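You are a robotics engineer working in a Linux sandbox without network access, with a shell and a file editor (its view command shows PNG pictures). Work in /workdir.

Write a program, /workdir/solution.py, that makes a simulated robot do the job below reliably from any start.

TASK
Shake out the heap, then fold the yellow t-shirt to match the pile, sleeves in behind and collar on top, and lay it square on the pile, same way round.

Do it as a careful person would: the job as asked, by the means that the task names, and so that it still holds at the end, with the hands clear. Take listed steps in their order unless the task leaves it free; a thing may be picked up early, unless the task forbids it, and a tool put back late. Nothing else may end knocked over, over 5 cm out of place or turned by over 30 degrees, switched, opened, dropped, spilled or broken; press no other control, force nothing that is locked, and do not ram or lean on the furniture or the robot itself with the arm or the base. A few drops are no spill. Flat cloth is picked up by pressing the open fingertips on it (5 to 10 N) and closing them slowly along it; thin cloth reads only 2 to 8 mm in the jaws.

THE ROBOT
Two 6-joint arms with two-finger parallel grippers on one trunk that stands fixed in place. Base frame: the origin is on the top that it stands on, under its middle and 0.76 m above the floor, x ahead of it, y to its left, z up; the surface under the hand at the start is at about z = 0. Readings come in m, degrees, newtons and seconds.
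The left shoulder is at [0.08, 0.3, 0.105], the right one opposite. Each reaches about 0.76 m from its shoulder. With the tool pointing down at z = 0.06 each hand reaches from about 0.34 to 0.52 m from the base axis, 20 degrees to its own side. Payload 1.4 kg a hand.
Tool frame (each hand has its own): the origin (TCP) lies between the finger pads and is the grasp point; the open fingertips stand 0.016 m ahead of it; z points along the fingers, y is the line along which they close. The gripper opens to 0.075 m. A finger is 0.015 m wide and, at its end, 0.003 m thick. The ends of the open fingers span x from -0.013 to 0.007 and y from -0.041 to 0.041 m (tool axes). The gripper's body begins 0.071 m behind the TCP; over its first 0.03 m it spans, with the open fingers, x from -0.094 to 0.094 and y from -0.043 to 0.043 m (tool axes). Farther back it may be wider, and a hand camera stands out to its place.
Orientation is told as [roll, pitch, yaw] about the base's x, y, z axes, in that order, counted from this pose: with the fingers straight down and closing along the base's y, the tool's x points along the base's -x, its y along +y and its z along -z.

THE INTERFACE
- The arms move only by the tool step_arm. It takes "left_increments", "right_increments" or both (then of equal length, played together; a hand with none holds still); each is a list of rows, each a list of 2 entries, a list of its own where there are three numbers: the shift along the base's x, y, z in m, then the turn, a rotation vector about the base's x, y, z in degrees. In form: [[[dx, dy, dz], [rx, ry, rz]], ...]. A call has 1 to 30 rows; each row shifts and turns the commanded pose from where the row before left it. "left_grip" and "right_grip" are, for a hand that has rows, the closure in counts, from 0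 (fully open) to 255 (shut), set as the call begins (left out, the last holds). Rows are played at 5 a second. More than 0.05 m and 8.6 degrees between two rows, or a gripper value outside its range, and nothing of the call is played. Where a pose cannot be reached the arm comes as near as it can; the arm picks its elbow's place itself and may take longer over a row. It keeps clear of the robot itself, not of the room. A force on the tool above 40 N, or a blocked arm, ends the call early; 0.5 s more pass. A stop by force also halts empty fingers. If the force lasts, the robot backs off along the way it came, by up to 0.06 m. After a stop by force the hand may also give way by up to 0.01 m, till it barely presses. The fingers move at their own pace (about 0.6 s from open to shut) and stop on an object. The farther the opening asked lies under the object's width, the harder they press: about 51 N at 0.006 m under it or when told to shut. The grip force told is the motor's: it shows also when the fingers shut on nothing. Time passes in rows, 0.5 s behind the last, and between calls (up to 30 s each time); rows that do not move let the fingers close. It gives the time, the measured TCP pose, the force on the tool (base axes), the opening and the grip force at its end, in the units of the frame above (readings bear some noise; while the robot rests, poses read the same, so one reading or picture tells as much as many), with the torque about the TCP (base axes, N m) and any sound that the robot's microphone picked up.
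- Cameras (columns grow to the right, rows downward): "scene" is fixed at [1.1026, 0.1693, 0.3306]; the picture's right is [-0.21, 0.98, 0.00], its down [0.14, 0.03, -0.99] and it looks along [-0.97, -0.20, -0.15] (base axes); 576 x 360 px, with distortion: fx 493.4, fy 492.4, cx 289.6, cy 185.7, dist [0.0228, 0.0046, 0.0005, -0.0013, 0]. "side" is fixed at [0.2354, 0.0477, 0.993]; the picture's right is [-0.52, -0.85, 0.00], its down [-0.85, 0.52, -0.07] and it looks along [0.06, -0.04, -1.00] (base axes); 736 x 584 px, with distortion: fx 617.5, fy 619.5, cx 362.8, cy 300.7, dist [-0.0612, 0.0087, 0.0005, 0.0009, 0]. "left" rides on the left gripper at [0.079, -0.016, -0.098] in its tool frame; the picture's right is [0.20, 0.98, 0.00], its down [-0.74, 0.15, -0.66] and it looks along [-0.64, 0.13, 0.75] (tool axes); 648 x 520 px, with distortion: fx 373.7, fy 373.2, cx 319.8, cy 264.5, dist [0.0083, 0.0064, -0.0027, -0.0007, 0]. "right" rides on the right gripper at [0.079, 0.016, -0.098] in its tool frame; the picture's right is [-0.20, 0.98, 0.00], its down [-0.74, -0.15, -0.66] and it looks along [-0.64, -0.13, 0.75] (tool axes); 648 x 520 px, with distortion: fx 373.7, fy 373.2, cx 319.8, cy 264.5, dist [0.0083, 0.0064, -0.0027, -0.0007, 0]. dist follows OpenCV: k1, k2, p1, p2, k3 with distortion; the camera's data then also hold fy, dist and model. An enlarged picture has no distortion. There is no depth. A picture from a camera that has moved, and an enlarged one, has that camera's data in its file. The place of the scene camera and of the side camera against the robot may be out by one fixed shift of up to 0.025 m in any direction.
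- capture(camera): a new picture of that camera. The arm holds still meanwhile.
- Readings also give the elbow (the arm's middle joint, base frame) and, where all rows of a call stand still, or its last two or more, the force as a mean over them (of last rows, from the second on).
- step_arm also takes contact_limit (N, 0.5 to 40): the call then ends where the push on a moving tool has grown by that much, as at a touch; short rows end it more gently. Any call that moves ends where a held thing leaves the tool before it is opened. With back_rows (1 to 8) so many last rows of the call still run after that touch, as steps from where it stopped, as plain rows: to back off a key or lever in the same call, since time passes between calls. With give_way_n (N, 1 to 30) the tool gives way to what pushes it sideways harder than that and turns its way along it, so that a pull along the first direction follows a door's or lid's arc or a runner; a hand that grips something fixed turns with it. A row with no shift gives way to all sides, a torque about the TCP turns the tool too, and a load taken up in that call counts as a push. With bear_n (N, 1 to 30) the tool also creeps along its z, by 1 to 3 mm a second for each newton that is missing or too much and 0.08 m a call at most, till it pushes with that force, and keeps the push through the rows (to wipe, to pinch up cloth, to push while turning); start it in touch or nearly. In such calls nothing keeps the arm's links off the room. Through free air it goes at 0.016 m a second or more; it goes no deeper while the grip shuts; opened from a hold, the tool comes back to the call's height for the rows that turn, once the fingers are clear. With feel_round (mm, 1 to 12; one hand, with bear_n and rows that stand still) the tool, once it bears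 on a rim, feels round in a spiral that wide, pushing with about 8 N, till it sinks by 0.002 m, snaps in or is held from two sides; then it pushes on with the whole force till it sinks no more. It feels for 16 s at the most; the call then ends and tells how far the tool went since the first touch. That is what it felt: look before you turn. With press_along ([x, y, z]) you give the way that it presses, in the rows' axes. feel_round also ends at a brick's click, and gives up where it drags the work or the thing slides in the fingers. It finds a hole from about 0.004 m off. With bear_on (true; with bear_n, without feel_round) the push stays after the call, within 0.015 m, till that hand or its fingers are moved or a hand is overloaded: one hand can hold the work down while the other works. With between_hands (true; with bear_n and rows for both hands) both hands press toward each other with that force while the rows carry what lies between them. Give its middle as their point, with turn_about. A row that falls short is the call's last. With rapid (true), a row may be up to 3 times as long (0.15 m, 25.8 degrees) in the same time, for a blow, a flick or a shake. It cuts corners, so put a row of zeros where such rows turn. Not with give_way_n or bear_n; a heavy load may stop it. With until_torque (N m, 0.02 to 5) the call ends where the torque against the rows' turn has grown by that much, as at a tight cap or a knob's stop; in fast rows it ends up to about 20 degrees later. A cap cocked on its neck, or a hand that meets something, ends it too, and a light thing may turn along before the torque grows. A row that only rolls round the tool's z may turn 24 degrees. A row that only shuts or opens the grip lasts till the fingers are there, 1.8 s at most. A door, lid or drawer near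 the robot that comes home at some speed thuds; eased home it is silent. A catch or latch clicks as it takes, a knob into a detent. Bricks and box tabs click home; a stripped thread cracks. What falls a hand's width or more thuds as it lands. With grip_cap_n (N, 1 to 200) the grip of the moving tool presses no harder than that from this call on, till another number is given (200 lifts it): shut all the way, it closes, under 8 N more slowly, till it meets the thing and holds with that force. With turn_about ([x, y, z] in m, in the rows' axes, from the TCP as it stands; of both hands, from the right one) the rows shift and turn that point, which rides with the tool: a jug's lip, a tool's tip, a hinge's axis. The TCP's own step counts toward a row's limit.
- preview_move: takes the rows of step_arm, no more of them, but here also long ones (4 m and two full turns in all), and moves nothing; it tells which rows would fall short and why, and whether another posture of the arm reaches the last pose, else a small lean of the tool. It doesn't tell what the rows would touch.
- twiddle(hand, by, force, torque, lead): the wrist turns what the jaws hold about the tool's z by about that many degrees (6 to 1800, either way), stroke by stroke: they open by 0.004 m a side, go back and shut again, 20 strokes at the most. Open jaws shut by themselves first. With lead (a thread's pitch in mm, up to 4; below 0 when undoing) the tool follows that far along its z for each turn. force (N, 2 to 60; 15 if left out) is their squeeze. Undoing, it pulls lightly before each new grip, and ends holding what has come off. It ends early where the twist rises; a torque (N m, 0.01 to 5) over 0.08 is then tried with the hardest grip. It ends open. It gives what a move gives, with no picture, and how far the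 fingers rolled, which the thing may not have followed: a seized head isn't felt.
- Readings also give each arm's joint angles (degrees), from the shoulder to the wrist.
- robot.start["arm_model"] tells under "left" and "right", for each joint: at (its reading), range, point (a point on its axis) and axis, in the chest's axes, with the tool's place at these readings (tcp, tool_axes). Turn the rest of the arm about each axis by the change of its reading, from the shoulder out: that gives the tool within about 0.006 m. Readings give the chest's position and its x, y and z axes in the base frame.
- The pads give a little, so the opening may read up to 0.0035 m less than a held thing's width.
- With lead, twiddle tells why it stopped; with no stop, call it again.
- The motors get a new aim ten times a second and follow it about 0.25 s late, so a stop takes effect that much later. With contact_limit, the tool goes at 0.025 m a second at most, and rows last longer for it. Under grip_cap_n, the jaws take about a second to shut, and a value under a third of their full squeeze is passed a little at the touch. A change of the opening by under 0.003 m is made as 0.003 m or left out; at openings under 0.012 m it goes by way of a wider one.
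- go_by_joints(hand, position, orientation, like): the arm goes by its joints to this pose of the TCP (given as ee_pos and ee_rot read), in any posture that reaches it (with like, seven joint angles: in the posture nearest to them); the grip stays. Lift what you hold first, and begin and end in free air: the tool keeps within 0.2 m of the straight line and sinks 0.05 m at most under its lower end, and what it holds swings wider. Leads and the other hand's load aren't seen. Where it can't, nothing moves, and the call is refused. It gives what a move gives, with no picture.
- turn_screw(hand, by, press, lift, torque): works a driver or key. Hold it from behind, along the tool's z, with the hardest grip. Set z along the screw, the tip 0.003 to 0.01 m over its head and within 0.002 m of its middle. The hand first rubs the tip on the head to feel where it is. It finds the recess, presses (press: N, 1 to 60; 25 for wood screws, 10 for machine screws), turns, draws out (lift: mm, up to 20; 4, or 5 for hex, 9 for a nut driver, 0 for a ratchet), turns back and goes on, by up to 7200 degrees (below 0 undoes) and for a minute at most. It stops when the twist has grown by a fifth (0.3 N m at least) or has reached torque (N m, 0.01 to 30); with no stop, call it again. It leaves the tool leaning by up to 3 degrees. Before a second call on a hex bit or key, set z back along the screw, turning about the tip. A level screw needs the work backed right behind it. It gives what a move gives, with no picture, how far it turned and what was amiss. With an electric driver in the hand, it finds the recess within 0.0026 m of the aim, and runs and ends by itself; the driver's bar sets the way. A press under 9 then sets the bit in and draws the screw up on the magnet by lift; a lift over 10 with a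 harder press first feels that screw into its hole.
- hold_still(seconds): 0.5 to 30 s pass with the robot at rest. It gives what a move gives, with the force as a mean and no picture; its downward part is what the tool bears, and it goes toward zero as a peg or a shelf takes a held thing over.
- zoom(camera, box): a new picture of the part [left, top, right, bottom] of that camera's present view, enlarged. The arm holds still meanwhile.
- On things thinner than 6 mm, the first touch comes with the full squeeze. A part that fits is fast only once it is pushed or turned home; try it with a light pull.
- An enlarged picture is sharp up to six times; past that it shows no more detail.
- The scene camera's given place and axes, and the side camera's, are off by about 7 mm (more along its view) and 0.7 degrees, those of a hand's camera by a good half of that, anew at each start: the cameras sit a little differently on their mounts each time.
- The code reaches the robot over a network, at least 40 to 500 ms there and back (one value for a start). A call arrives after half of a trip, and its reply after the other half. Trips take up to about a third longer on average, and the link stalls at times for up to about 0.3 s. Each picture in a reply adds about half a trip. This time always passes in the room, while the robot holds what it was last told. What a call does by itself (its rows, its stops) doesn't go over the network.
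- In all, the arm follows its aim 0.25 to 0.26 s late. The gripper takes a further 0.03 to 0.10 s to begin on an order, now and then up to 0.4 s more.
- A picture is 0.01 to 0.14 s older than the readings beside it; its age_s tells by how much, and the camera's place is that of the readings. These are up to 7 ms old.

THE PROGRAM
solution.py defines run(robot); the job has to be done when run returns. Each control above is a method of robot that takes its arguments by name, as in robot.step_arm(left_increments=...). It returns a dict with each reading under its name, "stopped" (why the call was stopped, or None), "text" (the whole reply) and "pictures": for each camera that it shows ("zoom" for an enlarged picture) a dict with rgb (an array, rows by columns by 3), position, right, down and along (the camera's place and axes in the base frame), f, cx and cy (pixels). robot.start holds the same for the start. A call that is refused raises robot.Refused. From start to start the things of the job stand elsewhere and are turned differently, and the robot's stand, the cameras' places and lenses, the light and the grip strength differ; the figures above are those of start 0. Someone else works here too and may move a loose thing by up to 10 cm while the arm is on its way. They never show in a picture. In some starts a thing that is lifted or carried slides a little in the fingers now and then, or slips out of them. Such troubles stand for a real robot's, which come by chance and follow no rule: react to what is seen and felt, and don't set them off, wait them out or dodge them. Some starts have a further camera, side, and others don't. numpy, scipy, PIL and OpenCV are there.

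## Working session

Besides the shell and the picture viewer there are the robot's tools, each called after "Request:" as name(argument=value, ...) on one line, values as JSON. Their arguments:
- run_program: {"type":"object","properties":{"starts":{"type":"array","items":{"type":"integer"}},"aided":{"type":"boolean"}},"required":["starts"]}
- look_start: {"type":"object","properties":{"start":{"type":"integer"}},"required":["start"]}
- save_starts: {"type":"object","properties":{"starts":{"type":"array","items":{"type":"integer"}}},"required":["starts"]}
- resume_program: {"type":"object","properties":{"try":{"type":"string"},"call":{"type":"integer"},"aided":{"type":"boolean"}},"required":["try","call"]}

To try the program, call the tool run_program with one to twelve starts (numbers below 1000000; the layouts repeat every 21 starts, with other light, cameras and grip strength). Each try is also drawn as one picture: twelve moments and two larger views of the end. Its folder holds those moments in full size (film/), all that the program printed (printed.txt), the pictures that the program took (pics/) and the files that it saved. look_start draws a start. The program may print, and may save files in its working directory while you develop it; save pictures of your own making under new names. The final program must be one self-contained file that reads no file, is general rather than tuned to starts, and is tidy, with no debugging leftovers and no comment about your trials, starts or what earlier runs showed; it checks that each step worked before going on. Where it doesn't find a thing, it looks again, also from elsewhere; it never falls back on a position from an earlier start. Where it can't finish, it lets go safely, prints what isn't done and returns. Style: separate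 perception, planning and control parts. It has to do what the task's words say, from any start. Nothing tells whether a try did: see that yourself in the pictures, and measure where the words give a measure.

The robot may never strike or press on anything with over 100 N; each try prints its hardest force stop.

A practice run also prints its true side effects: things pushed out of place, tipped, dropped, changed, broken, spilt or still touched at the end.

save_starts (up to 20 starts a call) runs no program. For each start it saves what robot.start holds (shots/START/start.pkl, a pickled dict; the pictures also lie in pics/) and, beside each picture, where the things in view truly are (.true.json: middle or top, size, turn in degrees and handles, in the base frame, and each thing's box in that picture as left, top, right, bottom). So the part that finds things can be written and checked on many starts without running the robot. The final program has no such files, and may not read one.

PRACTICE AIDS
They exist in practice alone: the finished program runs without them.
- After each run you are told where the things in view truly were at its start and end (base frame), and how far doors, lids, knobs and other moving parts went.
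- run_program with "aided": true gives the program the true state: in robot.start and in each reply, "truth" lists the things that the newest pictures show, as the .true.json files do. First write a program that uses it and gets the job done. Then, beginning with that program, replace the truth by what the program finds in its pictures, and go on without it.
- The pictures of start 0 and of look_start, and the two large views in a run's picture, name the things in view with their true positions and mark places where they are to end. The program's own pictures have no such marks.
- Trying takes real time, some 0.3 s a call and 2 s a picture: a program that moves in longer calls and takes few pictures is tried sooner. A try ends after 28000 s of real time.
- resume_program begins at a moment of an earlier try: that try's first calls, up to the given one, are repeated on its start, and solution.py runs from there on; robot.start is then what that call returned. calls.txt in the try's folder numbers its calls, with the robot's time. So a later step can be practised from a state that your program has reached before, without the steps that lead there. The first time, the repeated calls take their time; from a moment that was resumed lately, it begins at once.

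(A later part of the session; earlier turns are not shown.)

```bash
cd /workdir/dev; cat src/c_planning.py
```

```text
# ======================================================================================
# Planning
# ======================================================================================
# A waypoint is (x, y, z, heading, tilt, roll) of the fingertips. A leg is one hand's waypoints from
# its grip to where it lets go; a path is a leg in small steps, with two more before it and after it.

# One pinch with one or both hands and what follows it. aloft: what is done at the paths' top;
# rides: the paths belong to the cloth, and go along if it is found a little off; z: where its edges end;
# spread: how far each hand moves away from the other as it lets go.
Move = namedtuple("Move", "paths opening aloft rides z spread", defaults=[0])
GO_ON, REST, SHAKE = range(3)

GRIP, RELEASE = 2, -3                       # where a path takes the cloth and where it lets go
HOVER, ARM_GAP, FEASIBLE = 0.05, 0.03, 9
LAY_X, BOTH_REACH = 0.15, 0.64
SHOULDER_RUN, COLLAR_RUN = 0.08, 0.012
TUCK_LIFT, TUCK_ONWARD, TUCK_STRETCH, TUCK_HEM = 0.17, 0.025, 0.025, 0.044
CREASE = 0.231
CARRY_U, CARRY_LEAN, CARRY_SPREAD = 0.155, -15, 0.016

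# How two hands take an edge of the open shirt. inset: from the given places, toward each other;
# margin: how far within the edge the outer fingertip stands; turn: the heading against the way into
# the cloth; slack: how much nearer the hands then come.
Hold = namedtuple("Hold", "inset opening margin turn slack")
BY_TOP, BY_SHOULDERS = Hold(0, 0.04, 0.01, 0, 0.01), Hold(0, 0.036, 0.01, 0, -0.006)
BY_HEM, BY_COLLAR = Hold(0.018, 0.044, -0.008, 80, -0.004), Hold(0, 0.026, 0.006, 0, -0.004)

# How two hands take the folded cloth. inset: from its sides; turn: the heading against its length;
# splay: how far the grippers lean apart; stretch: by how much the hands draw it taut.
Pinch = namedtuple("Pinch", "inset opening turn splay stretch scoop")
BY_CREASE, BY_SIDES = Pinch(0.03, 0.036, 90, 30, 0, 0), Pinch(0.018, 0.06, 0, 12, 0.004, 12)
COLLAR_FIRST = BODY_FILLING[::3] * (1, 1.2)   # the room that the open shirt needs, from its near edge
HEM_FIRST = (SHIRT_LENGTH, 0) - COLLAR_FIRST
HALVE_PATH = ((-0.07, 0.12, 0), (-0.17, 0.18, 10), (-0.265, 0.175, 30), (-0.19, 0.16, 25), (-0.06, 0.13, 20),
              (0.03, 0.06, 25), (0.07, 0.022, 25))


def way(xy, z, heading, tilt=0.0, roll=0.0):
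    return vec(xy[0], xy[1], z, heading, tilt, roll)


def waypoint_of(xy, z, turn, heading):
    """The waypoint of a tool that is turned so from straight down, with its heading counted near this one."""
    yaw, pitch, roll = Rotation.from_matrix(turn).as_euler("ZYX", degrees=True)
    return way(xy, z, heading + wrap(yaw - heading), -pitch, roll)


def pointing(xy, z, toward, lean, heading):
    """The waypoint of a tool with this heading that is then leant toward a direction."""
    return waypoint_of(xy, z, about(2, toward) @ about(1, -lean) @ about(2, heading - toward), heading)


def pose_of(waypoint):
    return Pose(waypoint[:3], attitude(*waypoint[3:]))


def raised(waypoint, by):
    return waypoint + vec(0, 0, by, 0, 0, 0)


def backed(hand, waypoint, up):
    """The waypoint raised, and moved away from the arm's foot if it is close to it."""
    out = max(up - HOVER, 0) * np.clip((0.26 - norm(waypoint[:2] - BASE[hand])) / 0.1, 0, 1)
    return waypoint + way(out * unit(bearing(hand, waypoint)), up, 0)


def heading_for(hand, place, heading):
    """The same heading, counted so that the wrist reaches it without passing its stop."""
    return bearing(hand, place) + wrap(heading - bearing(hand, place))


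def level_grip(hand, place, heading, slack, z=0.0, wished_tilt=0.0):
    """The waypoint that sets both fingertips on a place with about this heading, and its cost."""
    turn, tilt = np.meshgrid(np.arange(-slack, slack + 1, 5), np.arange(-40, 41, 2))
    heading = heading_for(hand, place, heading) + turn
    rot = attitude(heading, tilt)
    cost = (np.abs(tilt - wished_tilt) + 1.2 * np.abs(turn) + 0.1 * np.abs(heading - bearing(hand, place))
            + 25 * sum(strain(hand, at(place, z + up), rot) for up in (0, 0.03)))
    best = np.unravel_index(cost.argmin(), cost.shape)
    return way(place, z, heading[best], tilt[best]), cost[best]


def paced(legs, step):
    """The hands' legs, filled in so that no step is longer than this or turns by much."""
    legs = np.array(list(legs.values()))
    paths = [legs[:, 0]]
    for start, end in zip(legs.swapaxes(0, 1), legs.swapaxes(0, 1)[1:]):
        count = math.ceil(max(norm((end - start)[:, :3]).max() / step, norm((end - start)[:, 3:]).max() / 8, 0.1))
        paths += list(np.linspace(start, end, count + 1)[1:])
    return np.stack(paths, 1)


def trouble(hands, paths, room):
    """For each moment of the hands' paths, how badly the arms are strained, or in each other's or the pile's way."""
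    total, arms = 0, []
    for hand, path in zip(hands, paths):
        tip, rot = path[..., :3], attitude(*np.moveaxis(path[..., 3:], -1, 0))
        arms.append(balls(hand, tip, rot))
        stretched = np.interp(tip[..., 2], (0.02, 0.08), (44, 28)) - joints_for(hand, tip, rot)[0][..., 2]
        gripper, radii = arms[-1][..., -len(ARM_BALLS[-1]):, :], BALL_RADII[-len(ARM_BALLS[-1]):]
        on_pile = np.minimum(0.015 - sample(room.pile, gripper[..., :2]), PILE_TOP - gripper[..., 2]) + radii
        total = (total + strain(hand, tip, rot) ** 2 + np.maximum(stretched / 2, 0) ** 2
                 + (np.maximum(200 * on_pile, 0) ** 2).sum(-1))
    if len(arms) == 2:
        gaps = norm(arms[0][..., None, :] - arms[1][..., None, :, :]) - BALL_RADII[:, None] - BALL_RADII
        total = total + (np.maximum(300 * (ARM_GAP - gaps), 0) ** 2
                         + np.maximum(60 * (2 * ARM_GAP - gaps), 0) ** 2).sum((-1, -2))
    return total


def suited(legs, step, room, slack=8):
    """Paths along the legs, with the tools turned and leant as little as keeps them out of trouble, and
    what that costs. The fingertips stay level at the grip, and turn there by about the slack at most."""
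    wished = np.array([[backed(hand, path[0], 0.13), backed(hand, path[0], HOVER), *path,
                        backed(hand, path[-1], 0.04), backed(hand, path[-1], 0.11)]
                       for hand, path in zip(legs, paced(legs, step))])
    hands, count = wished.shape[:2]
    weights = np.tile((0.03, 0.02, 0.02), (count, 1))
    weights[GRIP] = 1.5 / slack, 0.03, 2
    probes = np.vstack([np.zeros(3 * hands), 0.05 * np.eye(3 * hands)]).reshape(-1, hands, 1, 3).swapaxes(0, 1)

    def changed(turns):
        return np.concatenate([np.zeros_like(turns), turns], -1)

    def cost(x):
        turns = x.reshape(hands, count, 3)
        troubles = trouble(legs, wished[:, None] + changed(turns[:, None] + probes), room)
        slope = (troubles[1:] - troubles[0]).reshape(hands, 3, count).swapaxes(1, 2) / 0.05
        bend = np.diff(turns, axis=1)
        return (troubles[0].sum() + ((weights * turns) ** 2).sum() + 0.02 * (bend ** 2).sum(),
                (slope + 2 * weights ** 2 * turns - 0.04 * np.diff(bend, axis=1, prepend=0, append=0)).ravel())

    size = hands * count * 3
    best = optimize.minimize(cost, np.zeros(size), jac=True, method="L-BFGS-B", bounds=[(-80, 80)] * size,
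                             options={"maxiter": 80, "ftol": 1e-4})
    paths = wished + changed(best.x.reshape(hands, count, 3))
    return dict(zip(legs, paths)), best.fun / count + math.sqrt(trouble(legs, paths, room).max())


def best_paths(options, step, room, slack=8):
    """The paths for the best of some (cost, legs), or None if the arms can follow none of them."""
    best = (math.inf, None)
    for cost, legs in sorted(options, key=lambda option: option[0]):
        if cost + 1 < best[0]:
            paths, effort = suited(legs, step, room, slack)
            if effort < FEASIBLE and cost + effort < best[0]:
                best = (cost + effort, paths)
    return best[1]


def standing_by(hand, path):
    """A pose in which an idle hand keeps clear of the other arm on its path."""
    other = balls(OTHER_HAND[hand], path[:, :3], attitude(*path[:, 3:].T))
    poses = [links(hand, LOOK_JOINTS[hand] + (SIDE[hand] * out, 0, -up, 0, 0, 0))[-1] for out, up in ((0, 0), (10, 35))]
    return max(poses, key=lambda pose: min(clearance(balls(hand, *pose), other).min(), 0.08))


def viewpoint(hand, target):
    """A pose from which the hand's camera looks as steeply as it can at a point, between the fingers."""
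    heading, spin, slant = (g.ravel() for g in np.meshgrid(np.arange(0, 360, 10), np.arange(-180, 180, 15),
                                                           np.arange(0, 51, 5)))
    rots = about(2, heading) @ about(1, -slant) @ about(2, spin) @ attitude(0, -CAMERA_SLANT)
    sight = rots @ about(1, -CAMERA_SLANT) @ vec(0, 0, 1)
    tips = target - 0.43 * sight - rots @ CAMERA
    q = joints_for(hand, tips, rots)[0]
    cost = (slant + 25 * strain(hand, tips, rots, 0.2) + 0.05 * np.abs(q - LOOK_JOINTS[hand]).sum(1)
            + 1000 * np.maximum(0.22 - tips[:, 2], 0))
    return Pose(tips[cost.argmin()], rots[cost.argmin()]), cost.min()


def awkward(hand, places, nearest):
    """How badly a hand gets at places on the table: too near its foot or the post, or too far."""
    reach = norm(places - BASE[hand])
    return ((np.maximum(nearest - reach, 0) / 0.02) ** 2 + (np.maximum(reach - 0.56, 0) / 0.06) ** 2
            + (np.maximum(0.18 - norm(places - POST), 0) / 0.02) ** 2)


def roomiest(room, footprint, wished, handled, nearest=0.2):
    """The frame near the wished one in which a footprint lies best on the free table, with the
    places that the hands must get at (hand, u, t) clear of the pile and well in reach."""
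    best = (math.inf, wished)
    shifts = np.stack(np.meshgrid(np.arange(-0.06, 0.061, 0.01), np.arange(-0.16, 0.161, 0.01)), -1).reshape(-1, 2)
    for turn in range(-30, 31, 3):
        frame = Frame(wished.origin, wished.angle + turn)
        cost = 10 * room.hazard(frame.world(footprint) + shifts[:, None]).mean(1)
        cost += (turn / 45) ** 2 + ((shifts / (0.08, 0.2)) ** 2).sum(1)
        for hand, *place in handled:
            places = frame.world(place) + shifts
            cost += awkward(hand, places, nearest) + room.cramped(places)
        if cost.min() < best[0]:
            best = (cost.min(), Frame(frame.origin + shifts[cost.argmin()], frame.angle))
    return best[1]


def bite(scene, place, heading, opening, room=None, margin=0.01):
    """The place nearest to this one where both open fingertips stand on the cloth by the margin, and
    on the room's free table if that is given."""
    places = place + (np.moveaxis(np.indices((61, 61)), 0, -1).reshape(-1, 2) - 30) * CELL
    depth = np.minimum(*(sample(scene.depth, places + side * opening / 2 * unit(heading + 90)) for side in (1, -1)))
    cost = norm(places - place) + 5 * np.maximum(margin - depth, 0)
    return places[(cost + (~room.free(places) if room else 0)).argmin()]


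def plan_draw(scene, room, favoured):
    """Lifts the shirt by a corner and draws it out across the table, which bares its shoulders."""
    strip = filling([(0, -0.06), (0.1, -0.08), (0.47, -0.08), (0.47, 0.09), (0.1, 0.09), (0, 0.03)], 0.02)
    lay = roomiest(room, strip, Frame((0.32, -0.235), 90), [("right", 0, 0), ("right", 0.1, 0.06), ("left", 0.37, 0.06)])
    middle, top, near, end = lay.world([(0.3, 0), (0.46, 0), (0.05, 0), (0, 0)])
    options = []
    for corner in corners_of(scene):
        along, across = sorted(corner.edges, key=lambda e: abs(wrap(e - angle_of(scene.centre - corner.place))))
        place = corner.place + 0.015 * unit(along) + 0.022 * unit(across)
        if not (room.ground(place) or room.free(place[None])[0]):
            continue
        for hand, turn in (("right", 0), ("left", 180)):
            grip, cost = level_grip(hand, place, along + turn, 40, room.ground(place))
            heading = heading_for(hand, end, lay.angle + turn)
            leg = [grip, raised(grip, 0.025), way((place + middle) / 2, 0.3, (grip[3] + heading) / 2)]
            leg += [pointing(xy, highest(hand, xy, z), bearing(hand, xy), 84, heading) for xy, z in ((middle, 0.55), (top, 0.5))]
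            leg += [way(near, 0.07, heading), way(end, 0.015, heading)]
            merit = corner.merit + (place - scene.centre) @ favoured - cost / 150 - 0.2 * (hand == "left")
            options.append((-10 * merit, {hand: leg}))
    paths = best_paths(options, 0.049, room, 20)
    return paths and Move(paths, 0.04, GO_ON, False, CLOTH_Z)


def shoulder_edges(scene, collar, run=SHOULDER_RUN):
    """A place on each shoulder's edge, so far from the collar: left and right, looking into the cloth."""
    return np.array([border_place(scene, collar.frame.world((0, side * 0.05)), side * collar.frame.axes[1], run)
                     for side in (1, -1)])


def flank_edges(scene, collar):
    """For each side of a shirt that lies at full length, its shoulder's end and its hem's corner."""
    border = collar.frame.local(scene.border)
    return [scene.border[[norm(border - (0.05, side * 0.16)).argmin(), (border @ (1, side)).argmax()]] for side in (1, -1)]


def end_edges(scene, room):
    """Places near the two ends of the shirt's near edge, where its sleeves lie once it is drawn out."""
    border = scene.border[room.free(scene.border)]
    return [border_place(scene, border[(border @ (-0.7, side)).argmax()], vec(-0.5, -side), 0.035) for side in (1, -1)]


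def edge_grips(scene, room, edges, hold, least):
    """The two hands' grips at places of the shirt's edge, the left hand's and the right one's, and half
    the distance at which they then hold it. None if they cannot get at them or that is under the least."""
    across = angle_of(edges[0] - edges[1]) - 90
    grips = {}
    for hand, edge in zip(HANDS, edges):
        edge = edge + hold.inset * unit(across - SIDE[hand] * 90)
        heading = level_grip(hand, edge, across - SIDE[hand] * hold.turn, 60)[0][3]
        grips[hand] = level_grip(hand, bite(scene, edge, heading, hold.opening, room, hold.margin), heading, 10)[0]
    half = (norm(grips["left"][:2] - grips["right"][:2]) - hold.slack) / 2
    if half < least or abs(wrap(across)) > 125 or not room.free([grip[:2] for grip in grips.values()]).all():
        return None
    return grips, half


def below_collar(half):
    """How far below the collar's tips hands hold the top edge, at this distance from its middle."""
    return 0.014 + np.interp(half, *np.array(TOP_EDGE + SLEEVE[1:3]).T[::-1])


def station(lay, half, choose, radius):
    """Where along a frame the least, the mean or the most of the hands' reaches, as chosen, is the radius."""
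    return min(np.arange(0.1, 0.65, 0.005), key=lambda u: abs(
        choose([norm(lay.world((u, SIDE[hand] * half)) - BASE[hand]) for hand in HANDS]) - radius))


def plan_shake(scene, room, edges, hold):
    """Lifts the shirt by two places of its top edge or its hem, shakes it out and draws it onto the
    table toward the robot. None if the hands cannot get at the places."""
    found = edge_grips(scene, room, edges, hold, 0.098)
    if found is None:
        return None
    grips, half = found
    if hold == BY_HEM:
        depth, footprint, later, last_leans = 0.012, HEM_FIRST, (0.4, 0.085), (15, 15)
    else:
        depth, footprint, later, last_leans = below_collar(half), COLLAR_FIRST, (0.42, 0.13), (6, -15)
    handled = [(hand, u, SIDE[hand] * t) for hand in HANDS for u, t in ((depth, half), later)]
    lay = roomiest(room, footprint, Frame((LAY_X, 0), 0), handled)
    hanging = SHIRT_LENGTH - depth + 0.025
    aloft = station(lay, half, min, 0.37)
    far = station(lay, half, max, SHOULDER[0] + math.sqrt((FULL_REACH - 0.015) ** 2 - (hanging - SHOULDER[1]) ** 2))
    stations = ((aloft - 0.03, 0.25, 35), (aloft, 0.5, 84), (far, hanging, 84), (depth + 0.13, 0.13, last_leans[0]),
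                (depth + 0.025, 0.065, last_leans[1]), (depth, 0.014, last_leans[1]))
    legs = {hand: [grip, raised(grip, 0.025)]
            + [pointing(lay.world((u, SIDE[hand] * half)), z, lay.angle, lean, lay.angle - SIDE[hand] * hold.turn)
               for u, z, lean in stations] for hand, grip in grips.items()}
    paths = best_paths([(0, legs)], 0.047, room, 20)
    return paths and Move(paths, hold.opening, SHAKE, False, CLOTH_Z)


def plan_smooth(scene, room, edges, hold):
    """Lifts the shirt by two places of its top edge, shakes it out and draws it onto the table away
    from the robot, hem first. None if the hands cannot get at the places."""
    found = edge_grips(scene, room, edges, hold, 0.05)
    if found is None:
        return None
    grips, half = found
    end = SHIRT_LENGTH - below_collar(half)
    handled = [(hand, u, SIDE[hand] * half) for hand in HANDS for u in (0.01, end)]
    lay = roomiest(room, HEM_FIRST, Frame((LAY_X + 0.02, 0), 0), handled, 0.248)
    aloft = station(lay, half, np.mean, 0.38)
    stations = ((aloft + 0.04, 0.22, 25), (aloft, 0.49, 25), (0.01, end + 0.035, 25), (0.02, end - 0.045, 25),
                (end - 0.11, 0.125, 25), (end - 0.02, 0.055, 20), (end, 0.028, 20))
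    legs = {hand: [grip, raised(grip, 0.025)]
            + [reaching(hand, lay.world((u, SIDE[hand] * half)), z, lay.angle, lean * lay.axes[0])
               for u, z, lean in stations] for hand, grip in grips.items()}
    paths = best_paths([(0, legs)], 0.04, room, 20)
    return paths and Move(paths, hold.opening, SHAKE, False, CLOTH_Z)


def plan_tuck(scene, room, laid, sides):
    """Takes the shirt on the line of one side's fold, lifts it till that side hangs, and lays it down
    again with the side behind the body. Gives the move and where the collar will be, or None."""
    frame, heading = laid.frame, wrap(2 * laid.frame.angle) / 2
    ends = vec(0.045, laid.length - TUCK_HEM)
    lines = strip_half(ends) - 0.006

    def cost(side, onward):
        later = ([(u, -side * t) for u, t in zip(ends, lines)] if len(sides) > 1 else []) + [(CREASE, 0.075), (CREASE, -0.075)]
        now = frame.world(np.c_[ends, side * lines])
        return (3 * room.cramped(now).sum() + room.cramped(now + side * onward * frame.axes[1]).sum()
                + room.cramped(frame.world(later + vec(0, side * onward))).sum() + (onward / 0.04) ** 2)

    for side, onward in sorted(itertools.product(sides, (TUCK_ONWARD, 0.045, 0.07)), key=lambda choice: cost(*choice))[:3]:
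        places = [bite(scene, frame.world((u, side * line)), heading, 0.034) for u, line in zip(ends, lines)]
        if not room.free(places).all():
            continue
        options, outward = [], side * frame.axes[1]
        for hands in (HANDS, HANDS[::-1]):
            legs = {}
            for hand, place, end in zip(hands, places, (-1, 1)):
                grip, taut = level_grip(hand, place, heading, 15)[0], place + end * TUCK_STRETCH / 2 * frame.axes[0]
                legs[hand] = [grip, raised(grip, 0.025)] + [
                    pointing(taut + t * outward, z, angle_of(-outward), lean, heading)
                    for t, z, lean in ((-0.125, TUCK_LIFT, 10), (-0.1, 0.68 * TUCK_LIFT, 20),
                                       (onward - 0.045, 0.05, 20), (onward, 0.014, 20))]
            options.append((0, legs))
        paths = best_paths(options, 0.03, room)
        if paths:
            return Move(paths, 0.034, GO_ON, True, STRIP_Z), frame.origin + onward * outward
    return None


def reaching(hand, place, z, heading, lean):
    """The waypoint of a tool with this heading that leans as wished (a vector on the table, in
    degrees), and besides away from the arm's foot by as much as the arm needs to get there."""
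    leans = lean + np.arange(0, 130, 4)[:, None] * unit(bearing(hand, place))
    toward, amount = np.degrees(np.arctan2(leans[:, 1], leans[:, 0])), np.minimum(norm(leans), 84)
    q = joints_for(hand, at(place, z), about(2, toward) @ about(1, -amount) @ attitude(heading - toward))[0]
    best = (np.minimum(q[:, 2], 42) + np.minimum(80 - np.abs(q[:, 3]), 0) - 0.01 * np.arange(len(leans))).argmax()
    return pointing(place, z, toward[best], amount[best], heading)


def plan_pair(scene, room, source, stations, pinch):
    """Paths that take the folded cloth near both its sides, abreast of a frame, and bring that frame
    through stations: (frame, height, the fingers' lean toward the collar). None if the arms cannot."""
    ground = PILE_TOP * (scene.z > PILE_TOP)
    places = {side: source.world((0, side * (extent(scene.points, source, side, [0])[0] - pinch.inset))) for side in (1, -1)}
    if not (ground or room.free(list(places.values())).all()):
        return None

    def leg(hand, side, turn):
        held = source.local(places[side]) + (0, side * pinch.stretch / 2)
        heading = heading_for(hand, places[side], source.angle + pinch.turn + turn)
        onward = [reaching(hand, frame.world(held), z, heading + wrap(frame.angle - source.angle),
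                           vec(-lean, -side * pinch.splay) @ frame.axes) for frame, z, lean in stations]
        grip = level_grip(hand, places[side], heading, 15, ground, np.clip(onward[-1][4], -30, 30))[0]
        grip[5] = -side * pinch.scoop * source.axes[1] @ unit(heading + 90)
        return np.array([grip, raised(grip, 0.025)] + onward)

    options = []
    for side in (1, -1):
        for legs in itertools.product(*([leg(hand, side * SIDE[hand], turn) for turn in (0, 180)] for hand in HANDS)):
            options.append((np.sqrt(trouble(HANDS, np.array(legs), room)).mean(), dict(zip(HANDS, legs))))
    options.sort(key=lambda option: option[0])
    return best_paths([(0, legs) for rough, legs in options[:2] if rough < min(options[0][0] + 30, 60)], 0.03, room, 12)


def between(start, end):
    """Frames from one to another, both included, that turn by little from each to the next."""
    twist = wrap(end.angle - start.angle)
    return [Frame(start.origin + share * (end.origin - start.origin), start.angle + share * twist)
            for share in np.linspace(0, 1, 2 + int(abs(twist) / 30))]


def plan_halve(scene, room, laid):
    """Takes the strip at both ends of its crease, carries that over the collar, which stays on the
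    table, till the hem has come behind the shoulders, and lays it down again."""
    source = laid.frame.ahead(CREASE)
    stations = [(source.ahead(u), z, lean) for u, z, lean in HALVE_PATH]
    paths = plan_pair(scene, room, source, stations, BY_CREASE)
    return paths and Move(paths, BY_CREASE.opening, REST, True, FOLDED_Z)


def plan_carry(scene, room, package, goal, floor):
    """Takes the folded shirt by both sides near its crease and draws it down, collar first, so that its
    frame comes to the goal. floor is the height of what it is laid on."""
    source, target = package.frame.ahead(CARRY_U), goal.ahead(CARRY_U)
    ground, run = PILE_TOP * (scene.z > PILE_TOP), CARRY_U - 0.045
    stations = [(source.ahead(-0.025), ground + 0.085, CARRY_LEAN)]
    stations += [(frame, max(floor, ground) + CARRY_U + 0.015, CARRY_LEAN)
                 for frame in between(source.ahead(-0.07), target.ahead(-run))]
    stations += [(target.ahead(u), floor + z, lean) for u, z, lean in (
        (-0.9 * run, CARRY_U - 0.035, CARRY_LEAN), (-0.45 * run, 0.07, CARRY_LEAN), (-0.01, 0.036, -8), (0, 0.02, 0))]
    paths = plan_pair(scene, room, source, stations, BY_SIDES)
    return paths and Move(paths, BY_SIDES.opening, REST, True, floor + FOLDED_Z, CARRY_SPREAD)


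BITE, BITE_INSET, BITE_SCOOP, BITE_LEAN = 0.06, 0.02, 12, 20


def hinged(hand, frame, z, turn, tilt, lean):
    """The waypoint of a tool that holds a crease across a frame, and its cost. It is tilted along the
    crease and leant about it, toward the collar, as nearly as wished as the arm allows."""
    heading = heading_for(hand, frame.origin, frame.angle + turn)
    tilts, leans = np.meshgrid(np.arange(-40, 81, 2), lean + np.arange(-30, 41, 3))
    rots = about(2, frame.angle) @ about(1, leans) @ attitude(turn, tilts)
    elbow = joints_for(hand, at(frame.origin, z), rots)[0][..., 2]
    cost = (np.abs(tilts - tilt) + 0.7 * np.abs(leans - lean) + 25 * strain(hand, at(frame.origin, z), rots)
            + 3 * np.maximum(42 - elbow, 0))
    best = np.unravel_index(cost.argmin(), cost.shape)
    return waypoint_of(frame.origin, z, rots[best] @ DOWN, heading), cost[best], tilts[best]


def plan_lift(scene, room, package, goal, floor):
    """Takes the folded shirt by the middle of its crease and draws it down, collar first, so that its
    frame comes to the goal. floor is the height of what it is laid on."""
    held = (package.length + FOLDED_LENGTH) / 2 - BITE_INSET
    source, target = package.frame.ahead(held), goal.ahead(held)
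    ground, hang = PILE_TOP * (scene.z > PILE_TOP), package.length - BITE_INSET
    run = hang - 0.04
    stations = [(source.ahead(-0.03), ground + 0.09, 10)]
    stations += [(frame, max(floor, ground) + hang + 0.025, 15)
                 for frame in between(source.ahead(-0.12), target.ahead(-run))]
    stations += [(target.ahead(u), floor + z, lean) for u, z, lean in (
        (-0.9 * run, hang - 0.025, BITE_LEAN), (-0.4 * run, 0.5 * hang, BITE_LEAN), (-0.012, 0.045, BITE_LEAN), (0, 0.02, BITE_LEAN))]
    options = []
    for hand, turn in itertools.product(HANDS, (90, -90)):
        tilt = np.clip(hinged(hand, *stations[-1][:2], turn, 0, BITE_LEAN)[2], -40, 40)
        leg, costs, _ = zip(*(hinged(hand, frame, z, turn, tilt, lean)
                              for frame, z, lean in [(source, ground, BITE_SCOOP)] + stations))
        options.append((max(costs) / 20 + costs[0] / 10, {hand: [leg[0], raised(leg[0], 0.025), *leg[1:]]}))
    paths = best_paths(options, 0.03, room, 2)
    return paths and Move(paths, BITE, REST, True, floor + FOLDED_Z)


def halfway(room, pile, turn=90):
    """A frame for the folded shirt on the table, in which either hand gets at either side. From lying
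    with its collar ahead, it is turned the way that the pile is, by so much at most."""
    angle = 180 + np.clip(wrap(pile.angle - 180), -turn, turn)
    footprint = filling([(-0.04, -0.1), (FOLDED_LENGTH, -0.1), (FOLDED_LENGTH, 0.1), (-0.04, 0.1)], 0.02)
    handled = [(hand, u, side * 0.07) for hand in HANDS for side in (1, -1) for u in (CARRY_U, FOLDED_LENGTH)]
    return roomiest(room, footprint, Frame((0.33, 0), angle).ahead(-0.12), handled)
```

```bash
cd /workdir/dev; cat src/d_control.py src/z_hooks.py
```

```text
# ======================================================================================
# Control
# ======================================================================================

STILL = [[0, 0, 0], [0, 0, 0]]
LIGHT, FIRM, PINCH_DEPTH, EMPTY = 6, 8, 0.008, 0.0008
STROKE = (0.03, 0, -0.07)


class Unfinished(Exception):
    """The job cannot be carried on."""


class Arms:
    """Moves the two arms and keeps their latest readings."""

    def __init__(self, robot):
        self.robot, self.reading = robot, robot.start

    def pose(self, hand):
        rot = Rotation.from_euler("xyz", self.reading[hand + "_ee_rot"], degrees=True).as_matrix() @ DOWN
        return Pose(np.array(self.reading[hand + "_ee_pos"]) + rot @ TIP, rot)

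    def time(self):
        return self.reading["time_s"]

    def opening(self, hand):
        return self.reading[hand + "_grip_width"]

    def holding(self, hands):
        return all(self.opening(hand) > EMPTY for hand in hands)

    def step(self, rows, opening=None, **options):
        """Plays rows for one hand or both; False if something stopped them."""
        if opening is not None:
            options.update({hand + "_grip": round(255 * (1 - opening / 0.075)) for hand in rows})
        for first in range(0, len(next(iter(rows.values()))), 30):
            self.reading = self.robot.step_arm(**{hand + "_increments": rows[hand][first:first + 30]
                                                  for hand in rows}, **options)
            if self.reading["stopped"]:
                return False
        return True

    def play(self, paths, opening=None, rapid=False, pause=0):
        """Goes through poses, one row for each unless the step to it is too long for that."""
        longest, widest = (0.11, 22) if rapid else (0.049, 8.4)
        rows = {hand: [STILL] * pause for hand in paths}
        here = {hand: self.pose(hand) for hand in paths}
        for poses in zip(*paths.values()):
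            steps = {}
            for hand, pose in zip(paths, poses):
                steps[hand] = (pose.tip - pose.rot @ TIP - here[hand].tip + here[hand].rot @ TIP,
                               Rotation.from_matrix(pose.rot @ here[hand].rot.T).as_rotvec(degrees=True))
                here[hand] = pose
            count = max(1, *(math.ceil(max(norm(d) / longest, norm(w) / widest)) for d, w in steps.values()))
            for hand, (d, w) in steps.items():
                rows[hand] += [[(d / count).tolist(), (w / count).tolist()]] * count
        return self.step(rows, opening, **({"rapid": True} if rapid else {}))

    def travel(self, goals, opening=None):
        """Goes briskly through free air to each hand's poses in turn, with the joints turning evenly."""
        paths = {hand: [] for hand in goals}
        here = {hand: self.pose(hand) for hand in goals}
        for poses in zip(*goals.values()):
            ends = {hand: (joints_for(hand, *here[hand])[0], joints_for(hand, *pose)[0])
                    for hand, pose in zip(goals, poses)}
            count = max(math.ceil(max(np.abs(b - a).max() / 15, norm(pose.tip - here[hand].tip) / 0.07))
                        for (hand, (a, b)), pose in zip(ends.items(), poses))
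            for (hand, (a, b)), pose in zip(ends.items(), poses):
                lowest = min(here[hand].tip[2], pose.tip[2], 0.13)
                for q in np.linspace(a, b, count + 1)[1:-1]:
                    tip, rot = links(hand, q)[-1]
                    paths[hand].append(leant(hand, at(tip, max(tip[2], lowest)), rot))
                paths[hand].append(pose)
                here[hand] = pose
        return self.play(paths, opening, rapid=True)

    def park(self):
        """Raises both hands, shut, to where their cameras look down on the table."""
        goals = {hand: [links(hand, LOOK_JOINTS[hand])[-1]] for hand in HANDS}
        for _ in range(2):
            away = {hand: poses for hand, poses in goals.items()
                    if norm(self.pose(hand).tip - poses[0].tip) > 0.03 or self.opening(hand) > 0.005}
            if away:
                self.travel(away, 0.0)

    def arrived(self, poses, within):
        return all(norm(self.pose(hand).tip - pose.tip) < within for hand, pose in poses.items())

    def hover(self, paths, opening):
        """Brings the open fingers over the paths' grips; False if they do not get there."""
        goals = {hand: [leant(hand, *pose_of(w)) for w in path[:GRIP]] for hand, path in paths.items()}
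        over = {hand: poses[-1] for hand, poses in goals.items()}
        for hand in set(HANDS) - set(paths):
            goals[hand] = [standing_by(hand, paths[OTHER_HAND[hand]])] * GRIP
        self.travel(goals, opening)
        if not self.arrived(over, 0.03):
            self.play({hand: [pose] for hand, pose in over.items()})
        return self.arrived(over, 0.03)

    def pinch(self, grips, force):
        """Presses the fingertips on the cloth and closes them along it; False if a hand is empty then."""
        near = {hand: pose_of(raised(grip, 0.014)) for hand, grip in grips.items()}
        for _ in range(2):
            self.play({hand: [pose] for hand, pose in near.items()})
            if all(norm((self.pose(hand).tip - pose.tip)[:2]) < 0.005 for hand, pose in near.items()):
                break
        for _ in range(6):
            before = {hand: self.pose(hand).tip[2] for hand in grips}
            self.step({hand: [STILL] * 4 for hand in grips}, bear_n=force, press_along=[0, 0, -1])
            if all(before[hand] - self.pose(hand).tip[2] < 0.005 for hand in grips):
                break
        self.step({hand: [[[0, 0, -PINCH_DEPTH], [0, 0, 0]]] + [STILL] * 3 for hand in grips}, 0.0)
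        return self.holding(grips)

    def carry(self, paths):
        """Carries the cloth through waypoints for as long as either hand has it; False if a hand
        loses it or does not arrive."""
        paths = {hand: [leant(hand, *pose_of(w)) for w in path] for hand, path in paths.items()}
        for _ in range(3):
            self.play(paths)
            if self.arrived({hand: path[-1] for hand, path in paths.items()}, 0.02):
                return self.holding(paths)
            if not any(self.holding([hand]) for hand in paths):
                break
            gaps = sum(norm([pose.tip for pose in path] - self.pose(hand).tip) for hand, path in paths.items())
            paths = {hand: path[gaps.argmin():] for hand, path in paths.items()}
        return False

    def shake(self, hands):
        stroke = vec(*STROKE)
        rows = [[stroke.tolist(), [0, 0, 0]], STILL, [(-stroke).tolist(), [0, 0, 0]], STILL] * 2
        return self.step({hand: rows for hand in hands}, rapid=True) and self.holding(hands)

    def release(self, ways, bite, spread=0):
        """Opens the fingers a little and draws them out of the cloth. Each hand's waypoints tell the
        way, as from the first of them."""
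        middle, paths = np.mean([out[0, :2] for out in ways.values()], 0), {}
        for hand, out in ways.items():
            start = self.pose(hand).tip + at(spread * unit(angle_of(out[0, :2] - middle)), 0)
            paths[hand] = [Pose(start, self.pose(hand).rot)] * 3 + [
                leant(hand, start + w[:3] - out[0, :3], attitude(*w[3:])) for w in out[1:]]
        self.play(paths, max(0.026, 0.7 * bite))
        for _ in range(2):
            if not self.arrived({hand: path[-1] for hand, path in paths.items()}, 0.04):
                self.play({hand: path[3:] for hand, path in paths.items()})


class Eyes:
    """Takes the pictures and keeps what they have taught about the room and the fixed camera."""

    def __init__(self, robot, arms):
        self.robot, self.arms = robot, arms
        self.fixed = ["side"] if "side" in robot.start["pictures"] else []
        self.shift = np.zeros(2)
        self.shirt_place = vec(0.3, 0)
        self.room = Room()

    def view(self, camera):
        picture = self.robot.capture(camera=camera)["pictures"][camera]
        bodies = []
        for hand in HANDS:
            bodies += finger_bodies(self.arms.pose(hand), self.arms.opening(hand))
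            if hand != camera:
                bodies += arm_bodies(hand, self.arms.pose(hand))
        return View(camera, picture, bodies, self.shift if camera == "side" else (0, 0))

    def look(self, z=CLOTH_Z, survey=False):
        """The table as it is now, with the hands out of the way, for cloth at this height."""
        self.arms.park()
        views = [self.view(camera) for camera in self.fixed]
        scene = Scene(views, self.shirt_place, z)
        if survey or not scene.whole():
            views = views + [self.view(hand) for hand in HANDS]
            if not survey:
                align(views, self.shirt_place, z)
            wider = Scene(views, self.shirt_place, z)
            if z < PILE_TOP:
                self.room.learn(wider)
            scene = scene if scene.whole() else wider
        if scene.shirt is None:
            raise Unfinished("the yellow t-shirt is not to be seen")
        if z > PILE_TOP and not self.room.ground(scene.centre):
            return self.look(z - PILE_TOP)
        if z < PILE_TOP:
            self.room.learn(scene)
        self.shirt_place = scene.centre
        return scene

    def find_pile(self, scene):
        """The frame of the pile's top shirt, from a hand's camera over it if the scene does not show it well."""
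        pile = find_pile(scene) if len(scene.views) == len(self.fixed) else None
        for attempt in range(3):
            if pile is not None and pile.sure and pile.seen > 0.7 and pile.misfit < 0.005:
                self.room.learn_pile(pile.frame)
                return pile.frame
            target = self.room.pile_place() if pile is None else pile.frame.world(FOLDED_MIDDLE)
            if target is None:
                target = Frame((0.1, 0), (40, -40, 0)[attempt]).world((0.45, 0))
            poses = {hand: viewpoint(hand, at(target, PILE_TOP)) for hand in HANDS}
            hand = min(HANDS, key=lambda hand: poses[hand][1])
            self.arms.park()
            self.arms.travel({hand: [poses[hand][0]]}, 0.075)
            views = [self.view(hand)]
            self.arms.step({hand: [STILL] * 3}, 0.0)
            pile = find_pile(Scene(views + [self.view(hand)], self.shirt_place))
        raise Unfinished("the pile is not to be seen")

    def offsets(self, scene, places):
        """Where each hovering hand's camera finds the cloth, from where the scene has it. A hand is left
        out if the cloth there does not look as it did."""
        offsets = {}
        for hand, place in places.items():
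            sag = np.interp(norm(place - BASE[hand]), (0.4, 0.6), (0.002, 0.009))
            offset, misfit = offset_seen(scene, self.view(hand), place, sag)
            if misfit < 0.007 and norm(offset) < 0.048:
                offsets[hand] = offset
        if len(offsets) == len(places) and scene.views[0].name == "side":
            self.shift = self.shift + 0.4 * np.clip(np.mean(list(offsets.values()), 0), -0.02, 0.02)
        return offsets


# ---- development hooks (not part of the final program)
import builtins, time as _time, os as _os, pickle as _pickle, traceback as _tb
def print(*a,**k):
    with open('log.txt','a') as f: builtins.print(*a,file=f)
def _r(x,n=3):
    if isinstance(x,Frame): return (_r(x.origin),round(wrap(x.angle),1))
    if isinstance(x,np.ndarray): return np.round(x,n).tolist()
    if isinstance(x,dict): return {k:_r(v,n) for k,v in x.items()}
    if isinstance(x,(tuple,list)): return [_r(v,n) for v in x]
    if isinstance(x,(float,np.floating)): return round(float(x),4)
    return x
class _Spy:
    def __init__(s,robot): s.r=robot; s.start=robot.start; s.Refused=robot.Refused; s.n=0; s.t0=_time.time(); s.truth={}; s.t=0
    def __getattr__(s,k): return getattr(s.r,k)
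    def capture(s,camera):
        r=s.r.capture(camera=camera); s.n+=1
        for t in r.get('truth') or []: s.truth[t['name']]=t
        print('[%d] pic %s'%(s.n,camera)); return r
    def step_arm(s,**k):
        l=s.r.step_arm(**k); s.n+=1; s.t=l['time_s']
        names=[f.name for f in _tb.extract_stack()]; tag=[n for n in names if n in('park','hover','pinch','carry','shake','release','peer','stroke','push')]
        o='[%d] %-7s t=%.1f w=%.0f'%(s.n,tag[-1] if tag else '',l['time_s'],_time.time()-s.t0)
        for h in HANDS:
            if h+'_increments' in k:
                R=Rotation.from_euler('xyz',l[h+'_ee_rot'],degrees=True).as_matrix()@DOWN
                o+=' |%s%d %s %s F%s g%s'%(h[0],len(k[h+'_increments']),_r(np.array(l[h+'_ee_pos'])+R@TIP),[round(v) for v in l[h+'_ee_rot']],[round(v) for v in l[h+'_wrist_force']],l[h+'_grip_width'])
        extra=[x for x in l['text'].split('\n') if x and not x.startswith(('time_s','left_','right_','chest','left joints','right joints','stops so far'))]
        print(o.replace(', ',','),('## '+str(extra)[:400]) if extra else '',('STOPPED '+str(l['stopped'])) if l['stopped'] else ''); return l
def _watch(name,show):
    f=globals()[name]
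    def g(*a,**k):
        r=f(*a,**k); print('   ',name,str(show(r,a)).replace(', ',',')); return r
    globals()[name]=g
def _mv(name):
    f=globals()[name]
    def g(*a,**k):
        t=_time.process_time(); r=f(*a,**k); m=r if r is None or isinstance(r,Move) else r[0]
        print(('    MOVE' if m else '    none'),name[5:]+('-hem' if a[-1] is BY_HEM else '-collar' if a[-1] is BY_COLLAR else ''),'  cpu %.1f'%(_time.process_time()-t),m and str({h[0]:_r(p[[GRIP,RELEASE]],2) for h,p in m.paths.items()}).replace(', ',','))
        return r
    globals()[name]=g
for _n in list(globals()):
    if _n.startswith("plan_") and _n!='plan_pair': _mv(_n)
    elif _n.startswith('find_') and _n not in('find_folded','find_edges') or _n in('offset_seen','roomiest','pile_stands','off_square','untidiness'): _watch(_n,lambda r,a:_r(r))
_watch('find_edges',lambda r,a:_r(r[:2]))
_watch('suited',lambda r,a:(list(r[0]),_r(r[1])))
_look=Eyes.look
def _look2(self,*a,**k):
    sc=_look(self,*a,**k); spy=self.robot; y=spy.truth.get('yellow t-shirt')
    print('    LOOK %d views %d area %.4f centre %s shift %s'%(spy.n,len(sc.views),sc.area,_r(sc.centre),_r(self.shift)), y and 'TRUTH c %s top %s open %s neck %s own %s'%(y['centre'],y['top_z'],y['lies_open'],y['neck'],y['own_corners']))
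    im=np.zeros(MAP_SHAPE+(3,),np.uint8); best=np.zeros(MAP_SHAPE)
    for v in sc.views:
        m=np.where(v.laid(v.labels,sc.z)==UNSEEN,0,v.steepness()+(v.name=='side')); b=m>best
        im[b]=v.laid(v.rgb,sc.z,True)[b]; best[b]=m[b]
    cv2.imwrite('map_%03d.png'%spy.n,im[...,::-1]); np.savez_compressed('lab_%03d.npz'%spy.n,labels=sc.labels,z=sc.z,room=self.room.labels)
    if spy.t>MAX_T: raise Unfinished('dev time limit')
    return sc
Eyes.look=_look2
_rel=Arms.release
def _rel2(self,hands,*a):
    spy=self.robot
    if PRE_SIDE and 'side' in spy.start['pictures']:
        v=View('side',spy.capture('side')['pictures']['side']); cv2.imwrite('pre_%03d.png'%spy.n,v.laid(v.rgb,CLOTH_Z,True)[...,::-1])
    if PRE_SCENE: spy.capture('scene')
    return _rel(self,hands,*a)
Arms.release=_rel2
_shk=Arms.shake
def _shk2(self,hands):
    r=_shk(self,hands)
    if PRE_SCENE: self.robot.capture('scene')
    return r
Arms.shake=_shk2
_cry=Arms.carry
def _cry2(self,paths):
    r=_cry(self,paths)
    if PRE_SCENE and 0.13<next(iter(paths.values()))[-1][2]<0.3:
        self.robot.capture('scene'); y=self.robot.truth.get('yellow t-shirt'); print('    ALOFT',y and (y['own_corners'],y['neck']))
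    return r
Arms.carry=_cry2
PRE_SCENE=True; PRE_SIDE=False
MAX_T=300
_run=run
def run(robot):
    robot.start.setdefault('pictures',{})
    key='scene' in robot.start['pictures'] and str(robot.start['left_ee_pos'])+str(robot.start['right_ee_pos'])+str(np.round(robot.start['pictures']['scene']['position'],4).tolist())
    v=VARIANTS.get(key,{}); globals().update({k:eval(x) if isinstance(x,str) else x for k,x in v.items()}); print('variant',v,_os.getcwd())
    spy=_Spy(robot)
    try: _run(spy)
    except Exception: print(_tb.format_exc())
    for cam in ('scene',): spy.capture(cam)
    print('END',_r({k:{a:b for a,b in t.items() if a!='box'} for k,t in spy.truth.items() if 'shirt' in k}))
```

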